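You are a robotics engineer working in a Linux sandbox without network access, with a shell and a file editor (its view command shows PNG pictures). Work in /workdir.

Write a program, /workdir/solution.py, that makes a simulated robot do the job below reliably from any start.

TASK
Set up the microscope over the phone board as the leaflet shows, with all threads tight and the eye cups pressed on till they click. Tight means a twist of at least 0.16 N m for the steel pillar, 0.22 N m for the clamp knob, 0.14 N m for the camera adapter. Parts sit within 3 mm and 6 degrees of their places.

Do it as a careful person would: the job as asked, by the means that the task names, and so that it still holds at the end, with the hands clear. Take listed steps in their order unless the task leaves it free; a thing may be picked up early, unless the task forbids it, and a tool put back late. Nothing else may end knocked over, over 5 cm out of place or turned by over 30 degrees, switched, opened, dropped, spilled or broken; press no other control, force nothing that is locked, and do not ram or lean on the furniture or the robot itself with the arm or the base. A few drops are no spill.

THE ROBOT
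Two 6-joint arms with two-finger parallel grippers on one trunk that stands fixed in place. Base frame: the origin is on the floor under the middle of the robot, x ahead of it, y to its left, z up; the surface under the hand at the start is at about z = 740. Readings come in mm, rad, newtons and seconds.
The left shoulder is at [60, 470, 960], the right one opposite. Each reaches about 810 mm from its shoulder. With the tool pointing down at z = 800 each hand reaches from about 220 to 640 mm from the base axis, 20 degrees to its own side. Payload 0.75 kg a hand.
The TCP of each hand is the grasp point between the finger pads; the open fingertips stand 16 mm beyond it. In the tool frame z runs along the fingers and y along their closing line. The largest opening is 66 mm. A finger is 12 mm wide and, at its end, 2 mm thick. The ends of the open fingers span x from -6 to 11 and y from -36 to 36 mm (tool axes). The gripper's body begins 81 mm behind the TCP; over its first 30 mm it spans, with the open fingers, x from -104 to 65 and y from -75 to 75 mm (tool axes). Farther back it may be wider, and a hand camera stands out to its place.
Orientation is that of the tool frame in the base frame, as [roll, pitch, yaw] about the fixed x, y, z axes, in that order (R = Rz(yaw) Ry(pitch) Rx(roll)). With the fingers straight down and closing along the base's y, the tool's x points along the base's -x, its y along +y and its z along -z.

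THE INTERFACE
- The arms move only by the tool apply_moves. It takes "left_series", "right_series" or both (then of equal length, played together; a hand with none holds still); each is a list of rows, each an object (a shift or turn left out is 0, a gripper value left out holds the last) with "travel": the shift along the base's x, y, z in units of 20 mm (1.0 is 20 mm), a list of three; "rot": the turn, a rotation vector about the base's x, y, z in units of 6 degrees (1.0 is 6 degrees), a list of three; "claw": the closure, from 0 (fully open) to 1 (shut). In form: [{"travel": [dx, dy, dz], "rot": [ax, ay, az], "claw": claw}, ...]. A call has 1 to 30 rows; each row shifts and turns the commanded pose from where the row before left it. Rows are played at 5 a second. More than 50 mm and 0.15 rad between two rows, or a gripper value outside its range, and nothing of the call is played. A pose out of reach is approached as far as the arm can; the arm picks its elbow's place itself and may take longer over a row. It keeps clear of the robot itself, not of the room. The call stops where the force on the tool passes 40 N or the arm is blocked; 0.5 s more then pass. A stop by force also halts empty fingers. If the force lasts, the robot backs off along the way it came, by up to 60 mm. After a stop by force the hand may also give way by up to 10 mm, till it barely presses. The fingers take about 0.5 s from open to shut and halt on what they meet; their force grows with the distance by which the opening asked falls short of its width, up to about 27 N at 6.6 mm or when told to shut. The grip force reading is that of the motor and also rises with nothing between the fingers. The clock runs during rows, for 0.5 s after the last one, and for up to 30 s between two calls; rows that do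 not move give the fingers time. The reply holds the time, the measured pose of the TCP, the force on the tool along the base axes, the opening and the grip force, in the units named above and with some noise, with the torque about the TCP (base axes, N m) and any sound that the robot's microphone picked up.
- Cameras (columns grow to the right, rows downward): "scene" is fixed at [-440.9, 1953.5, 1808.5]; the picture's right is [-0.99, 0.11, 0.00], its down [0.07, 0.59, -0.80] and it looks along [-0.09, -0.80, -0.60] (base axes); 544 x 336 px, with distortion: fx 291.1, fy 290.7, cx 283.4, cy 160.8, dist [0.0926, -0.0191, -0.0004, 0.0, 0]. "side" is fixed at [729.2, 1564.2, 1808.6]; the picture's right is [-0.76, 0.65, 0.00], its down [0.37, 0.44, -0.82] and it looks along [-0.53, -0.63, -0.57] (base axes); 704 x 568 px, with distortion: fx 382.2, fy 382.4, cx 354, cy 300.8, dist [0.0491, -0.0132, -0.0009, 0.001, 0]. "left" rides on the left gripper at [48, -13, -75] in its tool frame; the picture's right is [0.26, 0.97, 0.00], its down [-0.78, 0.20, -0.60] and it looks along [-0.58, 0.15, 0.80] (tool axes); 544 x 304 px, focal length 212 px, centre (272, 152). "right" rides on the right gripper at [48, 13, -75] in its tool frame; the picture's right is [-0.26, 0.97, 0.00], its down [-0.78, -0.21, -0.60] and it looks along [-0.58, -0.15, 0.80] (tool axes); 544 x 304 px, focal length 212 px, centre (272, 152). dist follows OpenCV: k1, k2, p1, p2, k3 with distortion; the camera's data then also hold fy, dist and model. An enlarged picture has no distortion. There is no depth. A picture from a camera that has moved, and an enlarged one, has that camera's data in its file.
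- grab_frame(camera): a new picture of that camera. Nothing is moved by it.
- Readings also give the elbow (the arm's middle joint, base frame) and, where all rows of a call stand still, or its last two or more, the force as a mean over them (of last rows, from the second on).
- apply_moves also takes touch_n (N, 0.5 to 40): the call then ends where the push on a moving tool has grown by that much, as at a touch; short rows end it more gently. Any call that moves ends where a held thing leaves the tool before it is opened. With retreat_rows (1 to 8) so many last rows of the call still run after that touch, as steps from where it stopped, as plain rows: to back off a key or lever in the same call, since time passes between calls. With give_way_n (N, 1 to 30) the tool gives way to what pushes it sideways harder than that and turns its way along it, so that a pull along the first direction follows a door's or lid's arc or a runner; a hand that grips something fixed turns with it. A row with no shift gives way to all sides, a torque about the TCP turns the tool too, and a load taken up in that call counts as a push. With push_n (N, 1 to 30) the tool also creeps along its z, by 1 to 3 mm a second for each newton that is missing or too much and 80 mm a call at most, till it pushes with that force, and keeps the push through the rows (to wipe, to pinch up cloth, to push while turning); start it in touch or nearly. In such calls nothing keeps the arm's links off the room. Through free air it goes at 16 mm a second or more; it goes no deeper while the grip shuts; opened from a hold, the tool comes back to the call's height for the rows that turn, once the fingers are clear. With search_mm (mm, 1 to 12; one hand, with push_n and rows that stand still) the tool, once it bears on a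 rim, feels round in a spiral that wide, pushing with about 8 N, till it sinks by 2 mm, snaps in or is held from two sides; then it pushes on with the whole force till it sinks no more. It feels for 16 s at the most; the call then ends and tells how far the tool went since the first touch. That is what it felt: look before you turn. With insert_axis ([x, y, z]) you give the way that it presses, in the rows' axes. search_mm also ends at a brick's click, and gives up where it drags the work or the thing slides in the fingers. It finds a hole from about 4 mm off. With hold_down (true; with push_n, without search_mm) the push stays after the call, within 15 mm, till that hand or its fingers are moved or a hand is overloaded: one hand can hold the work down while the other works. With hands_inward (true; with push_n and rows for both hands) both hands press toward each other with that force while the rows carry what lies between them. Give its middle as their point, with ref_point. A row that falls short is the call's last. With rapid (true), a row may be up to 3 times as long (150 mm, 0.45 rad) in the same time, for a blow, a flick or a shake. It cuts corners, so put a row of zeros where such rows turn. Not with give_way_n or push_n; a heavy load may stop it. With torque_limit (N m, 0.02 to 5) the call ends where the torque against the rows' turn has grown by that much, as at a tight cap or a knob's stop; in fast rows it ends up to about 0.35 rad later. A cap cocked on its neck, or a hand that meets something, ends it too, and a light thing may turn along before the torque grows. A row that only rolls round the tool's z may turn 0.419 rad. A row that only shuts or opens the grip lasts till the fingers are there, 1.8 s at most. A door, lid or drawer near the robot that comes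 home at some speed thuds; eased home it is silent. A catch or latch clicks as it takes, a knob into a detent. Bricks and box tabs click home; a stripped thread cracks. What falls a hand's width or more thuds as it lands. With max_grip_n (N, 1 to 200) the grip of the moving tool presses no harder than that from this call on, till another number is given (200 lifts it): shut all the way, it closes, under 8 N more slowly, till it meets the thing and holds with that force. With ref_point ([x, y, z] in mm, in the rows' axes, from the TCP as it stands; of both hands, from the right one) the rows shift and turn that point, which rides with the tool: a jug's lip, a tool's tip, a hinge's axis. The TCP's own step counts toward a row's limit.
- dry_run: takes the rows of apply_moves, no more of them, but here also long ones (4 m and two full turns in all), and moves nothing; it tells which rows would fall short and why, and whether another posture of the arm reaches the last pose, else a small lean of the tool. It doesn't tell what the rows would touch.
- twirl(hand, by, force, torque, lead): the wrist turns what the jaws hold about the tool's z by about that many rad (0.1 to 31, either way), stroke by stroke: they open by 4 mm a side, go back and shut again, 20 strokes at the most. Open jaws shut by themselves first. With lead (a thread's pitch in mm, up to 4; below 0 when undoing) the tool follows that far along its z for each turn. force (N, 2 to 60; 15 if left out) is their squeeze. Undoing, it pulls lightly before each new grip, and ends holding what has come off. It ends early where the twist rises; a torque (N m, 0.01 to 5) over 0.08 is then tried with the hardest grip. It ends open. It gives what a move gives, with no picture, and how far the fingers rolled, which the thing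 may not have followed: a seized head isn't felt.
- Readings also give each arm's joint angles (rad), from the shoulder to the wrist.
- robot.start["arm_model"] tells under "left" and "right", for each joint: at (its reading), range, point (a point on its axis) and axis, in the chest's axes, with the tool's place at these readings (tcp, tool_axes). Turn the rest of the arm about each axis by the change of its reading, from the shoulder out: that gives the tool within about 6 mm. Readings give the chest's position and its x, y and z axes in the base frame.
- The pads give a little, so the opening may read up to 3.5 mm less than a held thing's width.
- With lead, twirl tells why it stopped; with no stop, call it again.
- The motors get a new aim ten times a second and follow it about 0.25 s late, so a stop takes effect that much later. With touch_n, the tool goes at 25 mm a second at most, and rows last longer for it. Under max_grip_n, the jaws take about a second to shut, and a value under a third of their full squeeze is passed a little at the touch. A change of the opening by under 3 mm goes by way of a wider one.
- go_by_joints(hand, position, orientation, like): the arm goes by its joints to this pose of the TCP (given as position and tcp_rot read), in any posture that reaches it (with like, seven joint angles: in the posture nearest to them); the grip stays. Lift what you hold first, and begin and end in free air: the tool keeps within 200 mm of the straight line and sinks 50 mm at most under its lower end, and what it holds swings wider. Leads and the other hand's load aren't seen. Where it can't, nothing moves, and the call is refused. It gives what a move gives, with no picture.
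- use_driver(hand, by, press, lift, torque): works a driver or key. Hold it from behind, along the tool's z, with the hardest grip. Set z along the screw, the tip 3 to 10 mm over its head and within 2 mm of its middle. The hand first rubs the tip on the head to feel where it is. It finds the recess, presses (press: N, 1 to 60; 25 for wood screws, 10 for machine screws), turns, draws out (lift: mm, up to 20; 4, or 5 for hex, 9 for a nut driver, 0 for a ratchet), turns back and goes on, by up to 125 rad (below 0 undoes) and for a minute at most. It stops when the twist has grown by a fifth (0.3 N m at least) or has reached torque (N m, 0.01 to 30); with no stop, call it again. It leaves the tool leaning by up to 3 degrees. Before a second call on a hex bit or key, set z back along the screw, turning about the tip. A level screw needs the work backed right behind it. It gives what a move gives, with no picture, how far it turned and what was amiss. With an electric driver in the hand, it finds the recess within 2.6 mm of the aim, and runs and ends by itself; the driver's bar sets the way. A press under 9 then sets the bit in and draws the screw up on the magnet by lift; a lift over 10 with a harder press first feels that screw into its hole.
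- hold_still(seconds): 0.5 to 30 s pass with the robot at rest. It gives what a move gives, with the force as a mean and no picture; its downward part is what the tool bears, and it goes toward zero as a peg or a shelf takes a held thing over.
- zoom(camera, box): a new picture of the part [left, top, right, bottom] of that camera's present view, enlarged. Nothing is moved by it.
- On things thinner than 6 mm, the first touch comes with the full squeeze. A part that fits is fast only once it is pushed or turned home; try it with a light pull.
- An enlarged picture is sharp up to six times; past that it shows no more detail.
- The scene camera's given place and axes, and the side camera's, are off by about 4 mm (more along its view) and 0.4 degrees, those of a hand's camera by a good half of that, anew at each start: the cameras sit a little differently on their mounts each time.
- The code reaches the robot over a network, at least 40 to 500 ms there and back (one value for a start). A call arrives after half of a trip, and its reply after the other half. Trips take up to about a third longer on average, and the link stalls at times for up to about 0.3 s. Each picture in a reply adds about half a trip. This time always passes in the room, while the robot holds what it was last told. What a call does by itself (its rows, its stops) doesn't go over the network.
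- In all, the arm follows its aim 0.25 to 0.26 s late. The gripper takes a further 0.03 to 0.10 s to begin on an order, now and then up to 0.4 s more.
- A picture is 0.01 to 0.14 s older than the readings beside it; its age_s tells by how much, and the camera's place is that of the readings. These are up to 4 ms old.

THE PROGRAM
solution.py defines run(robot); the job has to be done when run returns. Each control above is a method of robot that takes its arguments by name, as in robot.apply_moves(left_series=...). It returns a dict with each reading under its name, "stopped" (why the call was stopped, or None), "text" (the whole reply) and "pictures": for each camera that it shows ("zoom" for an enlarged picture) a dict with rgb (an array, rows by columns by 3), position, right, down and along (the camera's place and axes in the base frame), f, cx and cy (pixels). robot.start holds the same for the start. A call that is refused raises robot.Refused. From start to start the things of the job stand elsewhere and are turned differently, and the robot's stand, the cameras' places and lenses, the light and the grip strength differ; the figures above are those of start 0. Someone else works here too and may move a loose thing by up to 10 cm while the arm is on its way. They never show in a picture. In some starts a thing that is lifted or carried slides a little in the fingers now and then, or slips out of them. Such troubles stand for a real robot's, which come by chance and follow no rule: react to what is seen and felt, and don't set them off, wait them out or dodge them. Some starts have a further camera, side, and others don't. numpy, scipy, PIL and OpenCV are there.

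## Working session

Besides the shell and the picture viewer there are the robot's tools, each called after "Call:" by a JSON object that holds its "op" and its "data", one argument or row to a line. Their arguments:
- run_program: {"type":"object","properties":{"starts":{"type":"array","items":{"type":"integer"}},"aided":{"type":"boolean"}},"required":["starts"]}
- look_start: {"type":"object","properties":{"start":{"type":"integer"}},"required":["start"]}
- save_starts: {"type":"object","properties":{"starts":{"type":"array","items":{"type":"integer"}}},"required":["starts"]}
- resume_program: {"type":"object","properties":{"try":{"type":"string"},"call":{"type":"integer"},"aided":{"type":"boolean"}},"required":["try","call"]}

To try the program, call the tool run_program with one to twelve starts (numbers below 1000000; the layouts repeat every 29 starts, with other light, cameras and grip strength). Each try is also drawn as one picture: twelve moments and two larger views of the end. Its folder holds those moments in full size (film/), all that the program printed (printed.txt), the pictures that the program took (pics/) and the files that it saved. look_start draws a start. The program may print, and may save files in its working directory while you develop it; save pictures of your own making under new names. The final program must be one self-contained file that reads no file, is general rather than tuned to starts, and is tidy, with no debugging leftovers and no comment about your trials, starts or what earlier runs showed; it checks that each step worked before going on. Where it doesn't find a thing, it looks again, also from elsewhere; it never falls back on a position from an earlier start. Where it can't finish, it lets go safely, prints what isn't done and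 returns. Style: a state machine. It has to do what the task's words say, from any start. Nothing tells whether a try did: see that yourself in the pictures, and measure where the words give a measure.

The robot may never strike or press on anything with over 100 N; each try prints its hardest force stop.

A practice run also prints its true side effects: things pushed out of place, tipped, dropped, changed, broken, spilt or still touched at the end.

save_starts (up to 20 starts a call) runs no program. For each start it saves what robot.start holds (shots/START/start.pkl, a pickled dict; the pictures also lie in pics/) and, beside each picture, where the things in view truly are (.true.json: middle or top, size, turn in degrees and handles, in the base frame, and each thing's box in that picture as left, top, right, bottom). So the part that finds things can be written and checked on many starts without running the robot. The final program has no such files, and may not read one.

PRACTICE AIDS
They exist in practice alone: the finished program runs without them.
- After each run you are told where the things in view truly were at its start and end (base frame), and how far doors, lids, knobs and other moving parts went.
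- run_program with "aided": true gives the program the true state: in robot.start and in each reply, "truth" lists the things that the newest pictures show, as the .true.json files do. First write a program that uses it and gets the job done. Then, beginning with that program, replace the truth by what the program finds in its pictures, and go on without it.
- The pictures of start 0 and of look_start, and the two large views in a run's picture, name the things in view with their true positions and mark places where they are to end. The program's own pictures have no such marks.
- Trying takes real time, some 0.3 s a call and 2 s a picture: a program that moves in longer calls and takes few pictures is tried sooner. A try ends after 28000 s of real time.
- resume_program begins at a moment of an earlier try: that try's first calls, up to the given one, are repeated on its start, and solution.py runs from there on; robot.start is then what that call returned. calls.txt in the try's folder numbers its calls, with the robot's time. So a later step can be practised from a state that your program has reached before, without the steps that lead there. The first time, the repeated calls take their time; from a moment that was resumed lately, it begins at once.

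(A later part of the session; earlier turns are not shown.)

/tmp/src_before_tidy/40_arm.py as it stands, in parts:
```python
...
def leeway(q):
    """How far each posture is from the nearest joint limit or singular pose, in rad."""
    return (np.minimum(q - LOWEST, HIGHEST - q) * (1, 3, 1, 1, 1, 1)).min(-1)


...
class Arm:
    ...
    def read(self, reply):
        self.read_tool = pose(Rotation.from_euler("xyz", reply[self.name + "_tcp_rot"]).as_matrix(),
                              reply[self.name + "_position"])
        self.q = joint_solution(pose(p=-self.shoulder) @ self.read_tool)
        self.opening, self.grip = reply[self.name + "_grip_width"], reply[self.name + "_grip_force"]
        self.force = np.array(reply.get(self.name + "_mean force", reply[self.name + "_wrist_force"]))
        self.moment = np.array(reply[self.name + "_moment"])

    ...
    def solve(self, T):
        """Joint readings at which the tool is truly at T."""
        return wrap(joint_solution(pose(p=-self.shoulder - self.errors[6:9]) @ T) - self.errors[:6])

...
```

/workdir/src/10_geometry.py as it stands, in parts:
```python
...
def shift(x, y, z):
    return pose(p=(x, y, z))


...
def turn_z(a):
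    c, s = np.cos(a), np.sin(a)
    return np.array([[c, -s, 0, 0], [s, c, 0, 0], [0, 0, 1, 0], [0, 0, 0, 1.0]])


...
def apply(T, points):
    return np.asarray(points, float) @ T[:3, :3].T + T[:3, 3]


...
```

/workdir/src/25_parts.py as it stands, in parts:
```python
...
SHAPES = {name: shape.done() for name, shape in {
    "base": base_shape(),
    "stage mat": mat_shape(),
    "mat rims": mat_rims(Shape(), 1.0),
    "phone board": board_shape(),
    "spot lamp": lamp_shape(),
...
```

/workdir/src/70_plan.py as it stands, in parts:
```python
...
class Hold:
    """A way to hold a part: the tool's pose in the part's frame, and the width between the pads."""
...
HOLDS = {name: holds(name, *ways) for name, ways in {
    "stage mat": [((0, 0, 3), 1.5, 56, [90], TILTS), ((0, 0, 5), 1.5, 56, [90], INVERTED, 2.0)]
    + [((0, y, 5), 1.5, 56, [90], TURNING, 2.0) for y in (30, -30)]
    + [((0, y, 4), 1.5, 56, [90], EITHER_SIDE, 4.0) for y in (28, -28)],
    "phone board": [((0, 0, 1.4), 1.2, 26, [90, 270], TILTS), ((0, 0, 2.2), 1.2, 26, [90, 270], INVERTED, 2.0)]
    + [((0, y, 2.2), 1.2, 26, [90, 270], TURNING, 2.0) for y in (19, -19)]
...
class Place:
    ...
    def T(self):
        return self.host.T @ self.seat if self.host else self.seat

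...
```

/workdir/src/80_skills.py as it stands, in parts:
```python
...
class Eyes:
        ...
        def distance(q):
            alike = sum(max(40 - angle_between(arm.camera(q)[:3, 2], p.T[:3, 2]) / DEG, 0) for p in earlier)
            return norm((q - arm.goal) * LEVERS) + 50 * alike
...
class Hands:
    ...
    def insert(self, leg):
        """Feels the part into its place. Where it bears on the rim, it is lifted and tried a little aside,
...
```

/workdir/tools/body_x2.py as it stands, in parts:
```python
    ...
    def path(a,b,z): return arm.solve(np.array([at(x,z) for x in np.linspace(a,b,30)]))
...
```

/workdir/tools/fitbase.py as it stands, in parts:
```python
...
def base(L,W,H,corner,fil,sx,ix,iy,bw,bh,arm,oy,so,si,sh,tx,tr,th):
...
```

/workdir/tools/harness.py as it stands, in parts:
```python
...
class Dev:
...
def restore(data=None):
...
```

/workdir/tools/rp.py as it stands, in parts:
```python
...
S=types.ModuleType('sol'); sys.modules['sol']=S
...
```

```bash
cd /workdir; cat > /tmp/psi.py <<'E'
import sys; sys.path.insert(0,'/workdir/tools')
from rp import *
job=S.restore(open(sorted(glob.glob('/workdir/runs/047_start31/state_*_survey.pkl'))[0],'rb').read()); S.Dev.quiet=True; S.Dev.dir='/tmp/re_'
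for a in job.rig.arms: a.errors=a.errors*0
sc=job.scene
H=S.HOLDS['focus arm']
print([(i,h.point.tolist(),h.tilt) for i,h in enumerate(H) if h.firm])
for x,y in ((568,-65),(568,-115),(568,-165),(518,-65),(518,-165),(468,-65)):
    sc.base.T=S.shift(x,y,740); T=sc.base.T@S.shift(S.STUD_X,0,S.PLATE+120.3); print('==',x,y)
    arm=job.rig.right
    for hi in (5,6,7):
        for hgt in (0,77.7):
            q=arm.solve(np.array([S.shift(0,0,hgt)@T@S.turn_z(a*S.DEG)@H[hi].T for a in range(-6,49,6)]))
            print('  h',hi,H[hi].tilt,hgt,S.leeway(q))
E
tools/py /tmp/psi.py; grep -n "def leeway" -A8 src/40_arm.py; grep -n "SWIVELS\|^PLAY" -A0 src/*.py; grep -n "^PLAY" -A6 src/*.py; grep -n '"focus arm"' -A8 src/25_parts.py
```

```text
[(0, [-14.0, 0.0, 30.0], -40), (1, [-14.0, 0.0, 30.0], -25), (2, [-14.0, 0.0, 30.0], -12), (3, [-14.0, 0.0, 30.0], 0), (4, [-14.0, 0.0, 30.0], 12), (5, [-14.0, 0.0, 30.0], 22), (6, [-14.0, 0.0, 30.0], 32), (7, [-14.0, 0.0, 30.0], 42), (8, [-14.0, 0.0, 30.0], -25), (9, [-14.0, 0.0, 30.0], -12), (10, [-14.0, 0.0, 30.0], 0), (11, [-14.0, 0.0, 30.0], 12), (12, [-14.0, 0.0, 30.0], 22), (13, [-14.0, 0.0, 30.0], 32), (14, [-14.0, 0.0, 30.0], 42), (15, [-14.0, 0.0, 30.0], 50), (16, [-14.0, 0.0, 30.0], 56), (17, [0.0, 0.0, 24.0], -40), (18, [0.0, 0.0, 24.0], -25), (19, [0.0, 0.0, 24.0], -12), (20, [0.0, 0.0, 24.0], 0), (21, [0.0, 0.0, 24.0], 12), (22, [0.0, 0.0, 24.0], 22), (23, [0.0, 0.0, 24.0], 32), (24, [0.0, 0.0, 24.0], -40), (25, [0.0, 0.0, 24.0], -25), (26, [0.0, 0.0, 24.0], -12), (27, [0.0, 0.0, 24.0], 0), (28, [0.0, 0.0, 24.0], 12), (29, [0.0, 0.0, 24.0], 22), (30, [0.0, 0.0, 24.0], 32), (31, [0.0, 0.0, 24.0], -12), (32, [0.0, 0.0, 24.0], 0), (33, [0.0, 0.0, 24.0], 12), (34, [0.0, 0.0, 24.0], 22), (35, [0.0, 0.0, 24.0], 32), (36, [0.0, 0.0,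 24.0], 42), (37, [0.0, 0.0, 24.0], -12), (38, [0.0, 0.0, 24.0], 0), (39, [0.0, 0.0, 24.0], 12), (40, [0.0, 0.0, 24.0], 22), (41, [0.0, 0.0, 24.0], 32), (42, [0.0, 0.0, 24.0], 42)]
== 568 -65
  h 5 22 0 [-0.28 -0.28 -0.28 -0.28 -0.28 -0.28 -0.28 -0.28 -0.28 -0.28]
  h 5 22 77.7 [-0.28 -0.28 -0.28 -0.28 -0.28 -0.28 -0.28 -0.28 -0.28 -0.28]
  h 6 32 0 [-0.28 -0.28 -0.28 -0.28 -0.28 -0.12 -0.05 -0.04 -0.07 -0.18]
  h 6 32 77.7 [-0.28 -0.28 -0.28 -0.28 -0.28 -0.28 -0.28 -0.28 -0.28 -0.28]
  h 7 42 0 [-0.28 -0.03  0.16  0.27  0.35  0.4   0.42  0.43  0.41  0.38]
  h 7 42 77.7 [-0.28 -0.28 -0.28 -0.05  0.09  0.16  0.2   0.21  0.19  0.14]
== 568 -115
  h 5 22 0 [-0.28 -0.28 -0.28 -0.28 -0.28 -0.28 -0.28 -0.28 -0.28 -0.28]
  h 5 22 77.7 [-0.28 -0.28 -0.28 -0.28 -0.28 -0.28 -0.28 -0.28 -0.28 -0.28]
  h 6 32 0 [-0.12  0.09  0.2   0.27  0.32  0.35  0.36  0.36  0.33  0.29]
  h 6 32 77.7 [-0.28 -0.28 -0.28 -0.16 -0.02  0.04  0.06  0.05  0.01 -0.08]
  h 7 42 0 [0.31 0.42 0.51 0.56 0.49 0.45 0.43 0.43 0.47 0.53]
  h 7 42 77.7 [0.03 0.2  0.31 0.39 0.44 0.47 0.48 0.48 0.46 0.41]
== 568 -165
  h 5 22 0 [-0.09  0.04  0.12  0.17  0.2   0.22  0.22  0.21  0.18  0.13]
  h 5 22 77.7 [-0.28 -0.28 -0.28 -0.28 -0.28 -0.28 -0.28 -0.28 -0.28 -0.28]
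  h 6 32 0 [0.36 0.44 0.49 0.53 0.56 0.57 0.58 0.56 0.54 0.5 ]
  h 6 32 77.7 [0.06 0.18 0.26 0.31 0.35 0.37 0.37 0.35 0.32 0.27]
  h 7 42 0 [0.59 0.61 0.52 0.45 0.39 0.36 0.35 0.38 0.43 0.51]
  h 7 42 77.7 [0.42 0.51 0.57 0.62 0.6  0.57 0.57 0.59 0.63 0.58]
== 518 -65
  h 5 22 0 [-0.28 -0.28 -0.28 -0.28 -0.1  -0.01  0.03  0.04  0.04  0.01]
  h 5 22 77.7 [-0.28 -0.28 -0.28 -0.28 -0.28 -0.28 -0.28 -0.28 -0.28 -0.28]
  h 6 32 0 [-0.01  0.16  0.27  0.35  0.41  0.45  0.47  0.48  0.48  0.46]
  h 6 32 77.7 [-0.28 -0.28 -0.15  0.04  0.14  0.2   0.23  0.25  0.24  0.22]
  h 7 42 0 [0.32 0.44 0.54 0.61 0.52 0.45 0.41 0.39 0.39 0.43]
  h 7 42 77.7 [0.05 0.23 0.35 0.44 0.5  0.55 0.58 0.59 0.58 0.56]
== 518 -165
  h 5 22 0 [0.47 0.52 0.56 0.59 0.61 0.62 0.63 0.62 0.61 0.59]
  h 5 22 77.7 [0.21 0.27 0.33 0.36 0.39 0.4  0.41 0.4  0.39 0.36]
  h 6 32 0 [0.69 0.74 0.67 0.62 0.58 0.55 0.55 0.56 0.58 0.62]
  h 6 32 77.7 [0.51 0.57 0.62 0.66 0.69 0.7  0.71 0.7  0.68 0.66]
  h 7 42 0 [0.66 0.56 0.46 0.38 0.31 0.26 0.25 0.26 0.31 0.39]
  h 7 42 77.7 [0.72 0.73 0.64 0.57 0.51 0.48 0.46 0.48 0.52 0.58]
== 468 -65
  h 5 22 0 [0.18 0.27 0.34 0.39 0.43 0.47 0.49 0.5  0.5  0.49]
  h 5 22 77.7 [-0.28 -0.28 -0.03  0.08  0.15  0.2   0.23  0.24  0.24  0.23]
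  h 6 32 0 [0.44 0.52 0.59 0.65 0.7  0.65 0.61 0.59 0.59 0.6 ]
  h 6 32 77.7 [0.18 0.3  0.39 0.46 0.51 0.55 0.58 0.59 0.6  0.59]
  h 7 42 0 [0.61 0.7  0.66 0.56 0.47 0.39 0.33 0.29 0.28 0.31]
  h 7 42 77.7 [0.44 0.54 0.63 0.7  0.65 0.58 0.53 0.5  0.5  0.52]
62:def leeway(q):
63-    """How far each posture is from the nearest joint limit or singular pose, in rad."""
64-    return (np.minimum(q - LOWEST, HIGHEST - q) * (1, 3, 1, 1, 1, 1)).min(-1)
65-
66-
67-def sag(q):
68-    """How far the arm's own weight turns each joint beyond its aim."""
69-    frames = link_frames(q)
70-    upper, fore = np.sin(q[..., 1] + 0.196), np.sin(q[..., 1] + q[..., 2])
src/25_parts.py:114:PLAY = {"stage mat": spread(0.5, 0.2, 0.2, 0.8), "phone board": spread(0.8, 0.3, 0.3, 1.5),
--
src/25_parts.py:117:SWIVELS = ("focus arm", "microscope head")
--
src/80_skills.py:100:                turns = swing * (1 + SWIVELS.index(mover.name)) if mover.name in SWIVELS else 0
--
src/80_skills.py:113:        note("stand", thing.name, fit.share(seen), fit.share(*stand.values()), "of %.0f" % fit.support.get(id(seen), (0, 0))[1], "arm", offset(thing.T, change @ thing.T) * D6, "play", offset(movers[thing].start, T) * D6, "swivel", np.array([offset(u.start, u.T)[5] / DEG for t, u in movers.items() if t.name in SWIVELS]), fit=fit)  # DEV
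--
src/80_skills.py:185:        chief = [base] + [t for t in self.scene.stand() if t.name in SWIVELS]
--
src/90_job.py:328:                and norm(miss[3:5]) < 4 * DEG and (abs(miss[5]) < 4.5 * DEG or leg.thing.name in SWIVELS))
src/25_parts.py:114:PLAY = {"stage mat": spread(0.5, 0.2, 0.2, 0.8), "phone board": spread(0.8, 0.3, 0.3, 1.5),
src/25_parts.py-115-        "spot lamp": spread(0.3, 0.3, 1, 1.5), "focus arm": spread(0.25, 0.3, 0.35, 1.5),
src/25_parts.py-116-        "brass washer": spread(0.9, 0.3, 0.4, 0.01), "microscope head": spread(0.3, 0.4, 0.4, 2)}
src/25_parts.py-117-SWIVELS = ("focus arm", "microscope head")
src/25_parts.py-118-WEIGHTS = {"steel pillar": 7.5, "focus arm": 2.0, "microscope head": 4.0, "blue camera": 0.8}
src/25_parts.py-119-
src/25_parts.py-120-
100:    "focus arm": arm_shape(),
101-    "brass washer": Shape(1.2).lathe([(16, 0, 5, YELLOW)], bore=4.7),
102-    "clamp knob": Shape(1.2).lathe([(9.8, 0, 10.2, BLACK), (19.8, 10.2, 22, BLACK, 1.3, 1.3)]),
103-    "microscope head": head_shape(),
104-    "camera adapter": Shape(1.2).lathe([(15, 0, 34, METAL)], bore=11.8, floor=14).mark(turn_x(np.pi), 5, 0),
105-    "blue camera": Shape(1.2).lathe([(11.6, 0, 19, METAL, 2.5), (19, 19, 54, BLUE, 2, 2)]).mark(EYE, 14, 54, BLACK),
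106-    "eyepiece": Shape(1.2).lathe([(11.6, 0, 21.5, METAL, 2.7), (15, 21.5, 35.7, BLACK, 1), (15, 35.7, 37.9, WHITE),
107-                                  (15, 37.9, 44, BLACK, 0, 0.5), (12.9, 44, 50, BLACK, 0, 1)]).mark(EYE, 9, 50, BLUE),
108-    "eye cup": Shape(1.2).lathe([(16.55, 0, 9, BLACK), (18, 9, 16, BLACK)], bore=13.25),
--
115:        "spot lamp": spread(0.3, 0.3, 1, 1.5), "focus arm": spread(0.25, 0.3, 0.35, 1.5),
116-        "brass washer": spread(0.9, 0.3, 0.4, 0.01), "microscope head": spread(0.3, 0.4, 0.4, 2)}
117:SWIVELS = ("focus arm", "microscope head")
118:WEIGHTS = {"steel pillar": 7.5, "focus arm": 2.0, "microscope head": 4.0, "blue camera": 0.8}
119-
120-
121-# --------------------------------------------------------------------------
122-# The gripper, in the tool frame
123-# --------------------------------------------------------------------------
124-
125-OPEN, TIP = 66.0, 16.0
126-FINGER_SECTIONS = [(TIP, -1.3, 8.6, 0, 1.3), (-16, -12.3, 14.9, 2.8, 15.9), (-42, -21, 21, 5.1, 24),
```

```bash
cd /workdir; sed -n 95,287p src/40_arm.py; sed -n 278,295p src/80_skills.py
```

```text
        self.claw, self.held, self.parked = OPEN, None, False
        self.home = self.solve(shift(300, 430 * side, 1080) @ turn_y(np.pi))

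    def read(self, reply):
        self.read_tool = pose(Rotation.from_euler("xyz", reply[self.name + "_tcp_rot"]).as_matrix(),
                              reply[self.name + "_position"])
        self.q = joint_solution(pose(p=-self.shoulder) @ self.read_tool)
        self.opening, self.grip = reply[self.name + "_grip_width"], reply[self.name + "_grip_force"]
        self.force = np.array(reply.get(self.name + "_mean force", reply[self.name + "_wrist_force"]))
        self.moment = np.array(reply[self.name + "_moment"])

    @property
    def load(self):
        return self.held.weight if self.held else 0.0

    def tool(self, q=None, errors=None):
        """The tool's true pose at these joint readings."""
        errors = self.errors if errors is None else errors
        return pose(p=self.shoulder + errors[6:9]) @ link_frames((self.q if q is None else q) + errors[:6])[6]

    def mount(self, errors=None):
        return self.given_mount @ nudge((self.errors if errors is None else errors)[9:])

    def solve(self, T):
        """Joint readings at which the tool is truly at T."""
        return wrap(joint_solution(pose(p=-self.shoulder - self.errors[6:9]) @ T) - self.errors[:6])

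    def balls(self, postures, opening, load=None):
        """For each posture, balls (x, y, z, radius) that fill the hand, its load and the forearm."""
        frames = link_frames(postures + self.errors[:6])
        finger = FINGER_BALLS + (0, opening / 2, 0, 0)
        hand = [finger, finger * (1, -1, 1, 1), PALM_BALLS, np.r_[apply(self.given_mount, (0, 0, -10)), 21]]
        hand = np.vstack(hand + ([] if load is None else [load]))
        groups = [(frames[6], hand), (frames[2], FOREARM_BALLS)]
        middles = [b[:, :3] @ np.swapaxes(T[:, :3, :3], 1, 2) + T[:, None, :3, 3] for T, b in groups]
        radii = np.r_[hand[:, 3], FOREARM_BALLS[:, 3]]
        return np.concatenate(middles, 1) + self.shoulder + self.errors[6:9], radii

    def camera(self, q=None):
        return self.tool(q) @ self.mount()

    def line(self, A, B, step=8.0):
        """Joints along the straight way from A to B, or None where there is no such way."""
        change = offset(A, B)
        count = int(max(norm(change[:3]) / step, norm(change[3:]) / 0.05)) + 2
        path = self.solve(np.array([between(A, B, t) for t in np.linspace(0, 1, count)]))
        free = leeway(path)
        return path if free.min() > min(-0.06, free[0] - 0.02) and abs(np.diff(path, axis=0)).max() < 0.5 else None

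    @staticmethod
    def timed(path, speed):
        """One posture for each row along the path, easing in and out (speed in mm/s)."""
        dense = np.vstack([path[0]] + [np.linspace(a, b, int(abs(b - a).max() / 0.04) + 2)[1:]
                                       for a, b in zip(path, path[1:])])
        tools = link_frames(dense)[6]
        turns = Rotation.from_matrix(tools[1:, :3, :3] @ np.swapaxes(tools[:-1, :3, :3], 1, 2)).magnitude()
        rows = np.max([np.linalg.norm(np.diff(tools[:, :3, 3], axis=0), axis=1) / min(speed / 5, 38),
                       turns / min(speed / 500, 0.115), abs(np.diff(dense, axis=0)).max(1) / 0.2], axis=0) + 1e-9
        marks = np.r_[0, np.cumsum(rows)]
        count = int(marks[-1] + 1) + (2 if marks[-1] > 1.5 else 0)
        pace = np.minimum(np.minimum(np.arange(count) + 1, count - np.arange(count)) * 0.34, 1)
        times = np.cumsum(pace) / pace.sum() * marks[-1]
        return list(np.array([np.interp(times, marks, column) for column in dense.T]).T)

    def give(self, q, force, at):
        """How far a force (N, base axes) at a point of the tool frame turns each joint."""
        lever = link_frames(q)[6][:3, :3] @ at
        return SOFTNESS * (jacobian(q).T @ np.r_[force, np.cross(lever, force)]) / 1000

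    def follow(self, postures, opening=None, push=None):
        """Plays one posture a row. Each joint is aimed off by its sag and, while it has to move, by its
        friction; `push` is a force that the held part is to press with."""
        self.claw = self.claw if opening is None else opening
        load = -self.load * UP, apply(self.held.T, self.held.thing.shape.middle) if self.held else np.zeros(3)
        rest, aims = self.q, [self.aim]
        for q in postures:
            way, bend = np.sign(q - rest) * (abs(q - rest) * LEVERS > 0.4), sag(q) + self.give(q, *load)
            rest, friction, pressing = np.where(way, q, rest), FRICTION + LOAD_FRICTION * abs(bend), 0
            if push is not None:
                pressing = self.give(q, push, self.held.T[:3, 3])
                way = np.where(abs(pressing) > friction / 4, np.sign(pressing), way)
            aims.append(rest - bend + friction * way + pressing + self.trim)
        rows = self.rows(link_frames(np.array(aims))[6])
        for first in range(0, len(rows), 30):
            reply = self.rig.call("apply_moves", **{self.name + "_series": rows[first:first + 30]})
            if reply["stopped"] or any("reach" in key for key in reply):
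                self.goal, self.aim = self.q, self.q - sag(self.q) - self.give(self.q, *load)
                raise Blocked(f"the {self.name} arm was stopped: {reply['stopped']}")
        self.goal, self.aim = postures[-1], aims[-1]
        log_move(self, way, load, push, len(rows))  # DEV

    def rows(self, tools):
        """The rows that lead through these commanded poses."""
        rows, claw = [], float(np.clip(1 - self.claw / OPEN, 0, 1))
        for before, after in zip(tools, tools[1:]):
            travel, turn = (after - before)[:3, 3] / 20, rotvec(after[:3, :3] @ before[:3, :3].T) / (6 * DEG)
            parts = int(max(norm(travel) / 2.4, norm(turn) / 1.38)) + 1
            rows += parts * [{"travel": (travel / parts).tolist(), "rot": (turn / parts).tolist(), "claw": claw}]
        return rows

    def fingers(self, *openings):
        """Works the fingers while the arm stays where it is."""
        for opening in openings:
            self.follow([self.q], opening)

    def travel(self, corners, opening=None):
        postures, self.trim = [], np.zeros(6)
        for a, b in zip([self.goal] + corners, corners):
            heavy = b[1] < a[1] and strain(np.linspace(a, b, 9), self.load).max() > 0.92
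            postures += self.timed((a, b), 60 if heavy else 190)
        self.follow(postures, opening)

    def slide(self, T, speed, push=None):
        path = self.line(self.tool(self.goal), T)
        if path is None:
            raise Trouble(f"the {self.name} arm cannot go straight on")
        self.follow(self.timed(path, speed), push=push)

    def miss(self):
        """How far the fingers are off their goal."""
        change = offset(self.tool(self.goal), self.tool())
        return norm(change[:3]) + 40 * norm(change[3:])

    def reach(self, T, limit, speed=60.0):
        """Goes straight to a tool pose in free air, and aims at it again till the miss is under the
        limit, which grows with each try."""
        self.slide(T, speed)
        if self.miss() > 10:
            raise Blocked(f"something is in the {self.name} hand's way")
        for k in range(7):
            if self.miss() < limit * (1 + k / 4):
                break
            self.correct(0.25)
            self.follow([self.goal])

    def correct(self, share):
        self.trim = np.clip(self.trim + share * (self.goal - self.q), -0.008, 0.008)

    def sync(self):
        """Rows are relative, so the robot's command drifts off the aim; its own joint move brings it back."""
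        T = pose(p=self.shoulder) @ link_frames(self.aim)[6]
        with contextlib.suppress(Trouble):
            self.rig.call("go_by_joints", hand=self.name, position=T[:3, 3].tolist(),
                          orientation=Rotation.from_matrix(T[:3, :3]).as_euler("xyz").tolist(),
                          like=np.insert(self.aim * self.signs, 2, 0).tolist())
        log_move(self, None, None, None, 0)  # DEV

    def snap(self, points=None, box=None):
        """A picture of this hand's camera, enlarged round the given points or to a box of pixels."""
        if points is not None:
            local = apply(inv(self.camera()), points)
            pixels = self.rig.lens * local[:, :2] / np.maximum(local[:, 2:], 10) + FRAME / 2
            low, high = np.clip(pixels.min(0), 0, FRAME), np.clip(pixels.max(0), 0, FRAME)
            half = FRAME / 2 * np.clip(((high - low) / FRAME).max(), 0.2, 1)
            middle = np.clip((low + high) / 2, half, FRAME - half)
            box = np.r_[middle - half, middle + half].tolist()
        if box is None:
            data = self.rig.call("grab_frame", camera=self.name)["pictures"][self.name]
        else:
            data = self.rig.call("zoom", camera=self.name, box=box)["pictures"]["zoom"]
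        q = joint_solution(pose(p=-self.shoulder - self.given_shift) @ camera_pose(data) @ inv(self.given_mount))
        picture = Picture(data, self.camera(q), finger_bodies(inv(self.mount()), self.opening), self.tint)
        picture.q, picture.tool = q, self.tool(q)
        return picture


def camera_pose(data):
    u, _, v = np.linalg.svd(np.array([data["right"], data["down"], data["along"]], float).T)
    return pose(u @ v, data["position"])


class Rig:
    """The robot with its two arms and its latest readings."""

    def __init__(self, robot):
        self.robot, self.lens, self.clicks = robot, robot.start["pictures"]["right"]["f"], 0
        self.right, self.left = Arm(self, "right", -1), Arm(self, "left", 1)
        self.arms = [self.right, self.left]

    def blank(self, T, blockers, rows=304):
        """A picture without content, for telling what a hand's camera would show."""
        return Picture({"rgb": np.zeros((rows, 544, 3), np.uint8), "f": self.lens, "cx": 272, "cy": 152}, T, blockers)

    def call(self, tool, **arguments):
        try:
            reply = getattr(self.robot, tool)(**arguments)
        except self.robot.Refused as reason:
            raise Trouble(f"{tool} was refused: {reason}") from None
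        for arm in self.arms:
            if arm.name + "_position" in reply:
                arm.read(reply)
        self.clicks += "snap" in reply["text"] or "click" in reply["text"]
        return reply
            if len(way) > 1 and leeway(way).min() > 0:
                balls = arm.balls(way, arm.opening, arm.held.balls())
                gaps = self.scene.gaps(*balls, self.scene.obstacles(arm.held.thing))
                ways.append((min(gaps[1:].min(initial=15), 15) - len(way) / 4, gaps.min(), way))
        merit, gap, way = max(ways, key=lambda each: each[0], default=(0, 0, None))
        note("haul", merit, gap, 0 if way is None else len(way), strain(arm.goal, arm.load))  # DEV
        if gap > 0:
            arm.follow(arm.timed(np.vstack([arm.goal, way]), 25))

    def look_at_load(self, leg, picture=None):
        arm, grip = leg.arm, leg.arm.held
        picture = picture or arm.snap(Body(grip.thing.shape, arm.tool() @ grip.T).corners(6))
        if not self.holds(arm, grip.hold.width):
            raise Lost(f"the {grip.thing.name} slipped out")
        if not self.eyes.in_hand(arm, picture) and leg.target.host:
            raise Trouble(f"the {grip.thing.name} is not seen in the hand")

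    def look(self, leg):
```

```bash
cd /workdir; grep -n "def arm_shape" -A14 src/25_parts.py; sed -n 125,163p src/25_parts.py; cat > /tmp/h.py <<'E'
import sys; sys.path.insert(0,'/workdir/tools')
from rp import *
def margin(name,hold):
    finger=np.vstack([S.FINGER_BALLS+(0,w/2+0.6,0,0) for w in (hold.width,hold.opening)])
    balls=np.vstack([finger,finger*(1,-1,1,1),S.PALM_BALLS,(48,0,-80,28)])
    d=S.SHAPES[name].distance(S.apply(hold.T,balls[:,:3]))-balls[:,3]
    # ignore the flat side faces
    return np.sort(d)[0], (d<0.55).sum()
for p,b in (((-14,0,30),5),((-14,0,31.5),5),((-14,0,33),5),((-15,0,33),5),((-15,0,32),4),((-51.5,0,34.5),4),((-51,0,34),4),((-51.5,0,34.5),3.2)):
    print(p,b,[(t,round(margin('focus arm',S.Hold(p,b,32,0,t))[0],1)) for t in (0,12,22,32,42,46,50,54,58,62)])
print(S.SHAPES['focus arm'].middle)
E
tools/py /tmp/h.py
```

```text
60:def arm_shape():
61-    s = Shape().lathe([(18, 0, 40, WHITE)], bore=10.2).lathe([(33.1, 0, 18, WHITE)], shift(RING_X, 0, 0), bore=25.1)
62-    s.box((-56, -16, 0), (-13, 16, 38), WHITE, fillet=2, weight=0.6)
63-    s.box((-64, -12, 0), (-55, 12, 17.9), WHITE, weight=0)
64-    for side in (1, -1):
65-        s.lathe([(15, 20, 34.7, BLACK, 1, 1)], shift(-37, 0, 20) @ turn_x(side * np.pi / 2), foot=1)
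66-    return s
67-
68-
69-def head_shape():
70-    s = Shape().lathe([(24.8, 0, 44, BLACK, 2, 0), (29, 44, 52, WHITE)])
71-    s.hull([(x, side * y, z) for side in (1, -1) for x, y, z in (
72-        (26.5, 24, 55), (26.5, 24, 92.4), (-10, 24, 92.4), (-10, 24, 55), (-19.6, 14, 55), (-19.6, 14, 92.4))],
73-        WHITE, fillet=3.6, weight=0.3)
74-    s.lathe([(12.9, 96, 110, BLACK), (5, 110, 115.7, METAL), (3.9, 115.7, 118.2, METAL)], shift(PORT_X, 0, 0))
OPEN, TIP = 66.0, 16.0
FINGER_SECTIONS = [(TIP, -1.3, 8.6, 0, 1.3), (-16, -12.3, 14.9, 2.8, 15.9), (-42, -21, 21, 5.1, 24),
                   (-48, -21, 29, 6, 23), (-58, -21, 29.5, 7, 23), (-81, -21, 22, 8, 21)]


def finger_shape(side):
    """The +y or -y finger when shut, from its cross-sections (z, x from, x to, y from, y to).
    Only the three edges of its end that a camera sees against the table are kept."""
    s = Shape(1.0)
    for sections, weight in ((FINGER_SECTIONS[:2], 1), (FINGER_SECTIONS[1:3], 0), (FINGER_SECTIONS[2:], 0)):
        s.hull([(x, side * y, z) for z, *spans in sections for x in spans[:2] for y in spans[2:]], BLACK, weight=weight)
    edges = s.done().edges
    x, y, z = ((edges[:, 6:9] + edges[:, 9:12]) * (1, side, 1)).T
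    s.edges = edges[(edges[:, 2] > -15.5) & (((y < -0.5) & ((z > 0.7) | (x < -0.5))) | ((y > 0.5) & (x > 0.5)))]
    return s


FINGERS = {side: finger_shape(side) for side in (1, -1)}


def finger_bodies(tool, opening):
    return [Body(shape, tool @ shift(0, side * opening / 2, 0), margin=1.0) for side, shape in FINGERS.items()]


def finger_balls():
    """Balls (x, y, z, radius) that fill the +y finger when shut."""
    balls, sections = [], np.array(FINGER_SECTIONS[::-1])
    for z in (14.8, 11.5, 7, 1, -6, -14, -24, -36, -50, -68):
        low, high, inner, outer = (np.interp(z, sections[:, 0], column) for column in sections.T[1:])
        radius = (outer - inner) / 2 + 0.2
        count = max(2, int((high - low) / (2 * radius + 2) + 0.8))
        balls += [(x, inner + radius, z, radius) for x in np.linspace(low + 0.8 * radius, high - 0.8 * radius, count)]
    return np.array(balls)


FINGER_BALLS = finger_balls()
PALM_BALLS = np.array([(x, y, -96, 21) for x in (-10, 12) for y in np.linspace(-60, 60, 7)]
                      + [(0, 0, -125, 33), (0, 0, -160, 37), (-45, 0, -135, 25), (-80, 0, -122, 33)], float)
FOREARM_BALLS = np.array([(0, 0, z, 45) for z in np.linspace(0, 300, 7)])
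(-14, 0, 30) 5 [(0, np.float64(0.7)), (12, np.float64(0.7)), (22, np.float64(0.6)), (32, np.float64(0.5)), (42, np.float64(0.2)), (46, np.float64(-0.7)), (50, np.float64(-1.9)), (54, np.float64(-3.1)), (58, np.float64(-5.4)), (62, np.float64(-12.5))]
(-14, 0, 31.5) 5 [(0, np.float64(0.7)), (12, np.float64(0.7)), (22, np.float64(0.6)), (32, np.float64(0.5)), (42, np.float64(0.5)), (46, np.float64(0.5)), (50, np.float64(-0.5)), (54, np.float64(-1.7)), (58, np.float64(-3.9)), (62, np.float64(-11.0))]
(-14, 0, 33) 5 [(0, np.float64(0.7)), (12, np.float64(0.7)), (22, np.float64(0.6)), (32, np.float64(0.5)), (42, np.float64(0.5)), (46, np.float64(0.5)), (50, np.float64(0.5)), (54, np.float64(-0.3)), (58, np.float64(-2.4)), (62, np.float64(-9.5))]
(-15, 0, 33) 5 [(0, np.float64(0.7)), (12, np.float64(0.7)), (22, np.float64(0.7)), (32, np.float64(0.7)), (42, np.float64(0.7)), (46, np.float64(0.7)), (50, np.float64(0.5)), (54, np.float64(-0.6)), (58, np.float64(-2.4)), (62, np.float64(-9.5))]
(-15, 0, 32) 4 [(0, np.float64(0.7)), (12, np.float64(0.7)), (22, np.float64(0.7)), (32, np.float64(0.7)), (42, np.float64(0.7)), (46, np.float64(0.6)), (50, np.float64(-0.2)), (54, np.float64(-1.2)), (58, np.float64(-2.9)), (62, np.float64(-10.0))]
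(-51.5, 0, 34.5) 4 [(0, np.float64(-0.7)), (12, np.float64(-0.2)), (22, np.float64(0.4)), (32, np.float64(0.7)), (42, np.float64(0.7)), (46, np.float64(0.7)), (50, np.float64(0.7)), (54, np.float64(0.7)), (58, np.float64(0.7)), (62, np.float64(0.7))]
(-51, 0, 34) 4 [(0, np.float64(-1.4)), (12, np.float64(-0.9)), (22, np.float64(-0.3)), (32, np.float64(0.4)), (42, np.float64(0.7)), (46, np.float64(0.7)), (50, np.float64(0.7)), (54, np.float64(0.7)), (58, np.float64(0.4)), (62, np.float64(0.1))]
(-51.5, 0, 34.5) 3.2 [(0, np.float64(-0.0)), (12, np.float64(0.5)), (22, np.float64(0.7)), (32, np.float64(0.7)), (42, np.float64(0.7)), (46, np.float64(0.7)), (50, np.float64(0.7)), (54, np.float64(0.7)), (58, np.float64(0.7)), (62, np.float64(0.7))]
[-52.58   0.    20.  ]
```

```bash
cd /workdir; for r in runs/04[2-7]_*; do [ -f $r/notes.txt ] && grep -E "plan focus arm|hand focus arm|TROUBLE.*focus" $r/notes.txt | awk -v r=$r '/plan focus arm/{p=($0~/hold 7 /)} p{print r, substr($0,1,150)}' | head -8; done | sed 's/runs\///; s/  */ /g' | head -70
```

```text
045_start0 [615 1163s cpu236] plan focus arm right tilt 42 hold 7 total 2.36 pick 0.14 put 1.86 stop 0 [595.03 -56.79 878.3 ]
045_start0 [628 1186s cpu236] f182 hand focus arm 1 0 0.80 [ 0.14 0.14 -0.25 0.16 -0.61 -0.08] open 32.10
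045_start0 [659 1251s cpu251] plan focus arm right tilt 42 hold 7 total 2.38 pick 0.27 put 1.75 stop 0 [594.74 -57.44 878.3 ]
045_start0 [671 1279s cpu252] f232 hand focus arm 1 0 0.78 [-0.09 0.58 -0.3 0.86 -0.16 0.29] open 31.50
045_start0 [677 1293s cpu253] f235 hand focus arm 1 0 0.78 [-0.06 -0.05 -0.05 -0.09 -0.03 -0.1 ] open 31.50
045_start0 [680 1297s cpu254] f237 hand focus arm 1 0 0.75 [ 0.09 -0.05 0. -0.1 -0.15 -0.01] open 31.50
045_start0 [697 1319s cpu254] f238 hand focus arm 1 0 0.83 [ 1.84 0.01 0.8 0.07 -3.34 -0.11] open 31.50
045_start13 [734 1510s cpu193] plan focus arm right tilt 42 hold 7 total 1.76 pick 0.17 put 1.23 stop 0 [595.28 -63.9 878.3 ]
045_start13 [747 1532s cpu193] f261 hand focus arm 1 0 0.80 [ 0.78 0.1 0.1 0.11 -1.26 -0.05] open 31.90
045_start13 [753 1549s cpu195] f264 hand focus arm 1 0 0.77 [ 1.09 0.14 0.23 0.15 -1.86 0.11] open 31.90
045_start13 [756 1553s cpu195] f265 hand focus arm 1 0 0.77 [ 0.66 -0.03 0.06 0.06 -1.17 -0.06] open 31.90
045_start13 [765 1568s cpu196] f266 hand focus arm 1 0 0.78 [ 0.42 -0.01 0.08 0.07 -0.66 -0.09] open 31.90
045_start13 [774 1580s cpu196] f267 hand focus arm 1 0 0.80 [ 0.92 0.02 0.22 0.1 -1.62 -0.07] open 31.90
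045_start13 [783 1591s cpu196] f268 hand focus arm 1 0 0.79 [ 0.35 0.02 0.07 0. -0.64 0.06] open 31.90
045_start13 [795 1607s cpu196] f269 hand focus arm 1 0 0.79 [ 1.94 -0.09 0.62 -0.13 -3.09 0. ] open 31.80
045_start17 [580 1101s cpu137] plan focus arm right tilt 42 hold 7 total 1.73 pick 0.15 put 1.23 stop 0 [596.78 -63.47 878.3 ]
045_start17 [585 1113s cpu138] TROUBLE take the focus arm is not where it was
045_start17 [624 1191s cpu151] plan focus arm right tilt 42 hold 7 total 1.77 pick 0.18 put 1.23 stop 0 [596.78 -63.47 878.3 ]
045_start17 [635 1214s cpu151] f204 hand focus arm 1 0 0.81 [ 0.92 0.15 -0.01 0.2 -1.12 0.13] open 31.90
045_start17 [688 1317s cpu170] plan focus arm right tilt 42 hold 7 total 1.66 pick 0.08 put 1.22 stop 0 [596.63 -62.89 878.3 ]
045_start17 [698 1332s cpu170] f250 hand focus arm 1 0 0.76 [ 1.36 0.23 -0.02 0.33 -2.32 0.56] open 32.10
045_start17 [704 1345s cpu172] f253 hand focus arm 1 0 0.21 [ 2.91 -0.16 2.99 0.04 -3.14 0.45] open 31.60
045_start17 [704 1345s cpu172] f254 hand focus arm 3 0 0.59 [ 16.9 -0.41 1.23 -0.63 -21.89 0.05] open 31.60
045_start2 [657 1298s cpu170] plan focus arm right tilt 42 hold 7 total 1.48 pick 0.08 put 1.04 stop 0 [598. -69.57 878.3 ]
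045_start2 [670 1320s cpu171] f199 hand focus arm 1 0 0.79 [ 1.29 0.04 0.42 0.2 -2.74 0.14] open 32.00
045_start2 [676 1335s cpu172] f202 hand focus arm 1 0 0.23 [ 1.4 -0.15 1.57 -0.4 -3.63 0.08] open 31.60
045_start2 [676 1335s cpu173] f203 hand focus arm 3 0 0.53 [ 15.3 0.37 -6.79 0.5 -10.09 0.26] open 31.60
045_start2 [676 1335s cpu173] f204 hand focus arm 3 18 0.30 [ 4.42 0.06 -14.06 0.14 10.33 -0.04] open 31.60
045_start2 [676 1335s cpu173] f205 hand focus arm 3 -18 0.81 [ 17.36 0.26 9.55 0.49 -32.56 0.17] open 31.60
045_start2 [676 1335s cpu173] TROUBLE hover the focus arm sits badly in the hand
045_start2 [682 1352s cpu176] f210 hand focus arm 1 0 0.85 [ 0.07 0.18 0.33 0.21 -0.42 0.17] open 31.60
045_start7 [782 1408s cpu162] plan focus arm right tilt 42 hold 7 total 1.38 pick 0.08 put 0.94 stop 0 [592. -61.51 878.3 ]
045_start7 [793 1430s cpu162] f249 hand focus arm 1 0 0.79 [ 0.59 0.1 0.21 0.42 -0.25 0.1 ] open 31.90
045_start7 [842 1540s cpu182] plan focus arm right tilt 42 hold 7 total 1.42 pick 0.10 put 0.95 stop 0 [592.7 -62.04 878.3 ]
045_start7 [851 1554s cpu182] f296 hand focus arm 1 0 0.78 [ 0.07 0.12 0.02 0.39 -0.22 0.12] open 31.50
045_start7 [857 1569s cpu184] f299 hand focus arm 1 0 0.78 [ 2.32 0. 0.76 -0.2 -4.35 0.12] open 31.60
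045_start7 [860 1573s cpu184] f301 hand focus arm 1 0 0.72 [-0.03 0.02 -0.04 -0.02 0. 0.04] open 31.60
047_start31 [837 1301s cpu138] plan focus arm right tilt 42 hold 7 total 1.50 pick 0.08 put 1.07 stop 0 [598.47 -69.08 878.3 ]
047_start31 [850 1321s cpu139] f211 hand focus arm 1 0 0.77 [ 3.6 0.14 1. 0.42 -6.15 -0.15] open 31.70
047_start31 [853 1328s cpu139] f212 hand focus arm 1 0 0.73 [ 0.83 -0.03 0.01 -0.05 -1.78 -0.1 ] open 31.70
047_start31 [853 1328s cpu139] TROUBLE hover the focus arm sits badly in the hand
047_start31 [859 1342s cpu142] f216 hand focus arm 1 0 0.81 [ 1. -0.13 0.18 -0.11 -1.89 -0.06] open 31.70
047_start31 [864 1349s cpu142] plan focus arm right tilt 42 hold 7 total 7.58 pick 0.13 put 7.09 stop 0 [598.94 -69.39 878.3 ]
047_start31 [873 1359s cpu142] f219 hand focus arm 1 0 0.78 [ 0.05 0.26 0.16 0.37 -0.28 0.63] open 31.80
047_start31 [876 1364s cpu143] f220 hand focus arm 1 0 0.74 [ 0.07 0.01 0.05 -0.07 -0.24 0.09] open 31.80
047_start41 [628 1231s cpu104] plan focus arm right tilt 42 hold 7 total 1.97 pick 0.09 put 1.52 stop 0 [599.75 -64.63 878.3 ]
047_start41 [639 1252s cpu104] f230 hand focus arm 1 0 0.77 [ 2.99 -0. 0.79 0.07 -5.58 0.34] open 31.70
047_start41 [642 1260s cpu104] f231 hand focus arm 1 0 0.72 [ 4.16 -0.04 1.12 -0.07 -8.2 -0.16] open 31.70
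047_start41 [642 1260s cpu105] TROUBLE hover the focus arm sits badly in the hand
047_start41 [649 1280s cpu108] f235 hand focus arm 1 0 0.82 [ 3.45 0.23 0.95 0.18 -6.1 0.34] open 31.70
047_start41 [654 1286s cpu108] plan focus arm right tilt 42 hold 7 total 7.93 pick 0.10 put 7.47 stop 0 [599.38 -64.86 878.3 ]
047_start41 [665 1302s cpu109] f238 hand focus arm 1 0 0.75 [ 0.5 0.25 0.21 0.11 -0.37 0.7 ] open 31.60
047_start41 [669 1313s cpu109] f239 hand focus arm 1 0 0.73 [-0.22 -0.03 -0.24 -0.14 -0.06 0.07] open 31.70
047_start42 [651 1134s cpu127] plan focus arm right tilt 42 hold 7 total 1.85 pick 0.18 put 1.31 stop 0 [595.06 -62.07 878.3 ]
047_start42 [664 1154s cpu128] f269 hand focus arm 1 0 0.82 [-0.37 -0.01 0.02 -0.1 -0.58 -0.01] open 31.90
047_start42 [667 1159s cpu128] f270 hand focus arm 1 0 0.75 [-0.01 -0.04 -0. -0.06 0.01 -0.01] open 31.90
047_start42 [670 1162s cpu129] f272 hand focus arm 1 0 0.73 [ 0.05 -0.05 -0.05 0.04 0. -0.06] open 31.90
047_start44 [598 1084s cpu96] plan focus arm right tilt 42 hold 7 total 1.42 pick 0.46 put 0.60 stop 0 [591.07 -71.08 878.3 ]
047_start44 [612 1106s cpu96] f151 hand focus arm 1 0 0.83 [ 1.78 -0.12 0.3 0.16 -4.69 -0.71] open 31.90
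047_start44 [615 1111s cpu97] f152 hand focus arm 1 0 0.80 [ 0.62 0.1 0.12 -0.04 -0.96 0.18] open 31.90
047_start44 [618 1114s cpu97] f154 hand focus arm 1 0 0.82 [ 0.33 -0.05 0.02 0.13 -0.7 -0.15] open 31.90
047_start45 [469 764s cpu73] plan focus arm right tilt 42 hold 7 total 0.83 pick 0.15 put 0.32 stop 0 [550.8 -61.5 878.3]
047_start45 [481 782s cpu74] f129 hand focus arm 1 0 0.79 [ 0.22 0.1 -0.48 0.4 -0.05 -0.01] open 32.10
047_start45 [484 789s cpu74] f130 hand focus arm 1 0 0.77 [-0.19 -0.04 -0.21 -0.32 -0.15 0.04] open 32.10
047_start45 [487 792s cpu75] f132 hand focus arm 1 0 0.77 [ 0.47 0.05 0.04 0.01 -0.74 0.22] open 32.10
047_start48 [544 883s cpu83] plan focus arm left tilt 42 hold 7 total 9.06 pick 1.42 put 0.28 stop 33 [381.53 40.29 740. ]
047_start48 [555 901s cpu83] f137 hand focus arm 1 0 0.75 [ 0.1 -0.24 0.34 -0.17 0.01 -0.32] open 32.00
047_start48 [559 910s cpu84] f138 hand focus arm 1 0 0.80 [ 0.36 0.02 -0.03 -0.11 -0.89 0.08] open 32.00
047_start48 [567 928s cpu86] f141 hand focus arm 1 0 0.84 [ 3.14 0.11 1.19 0.04 -6.01 0.24] open 32.00
047_start48 [593 967s cpu88] plan focus arm right tilt 42 hold 7 total 1.20 pick 0.13 put 0.72 stop 0 [588.64 -68.65 878.3 ]
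```

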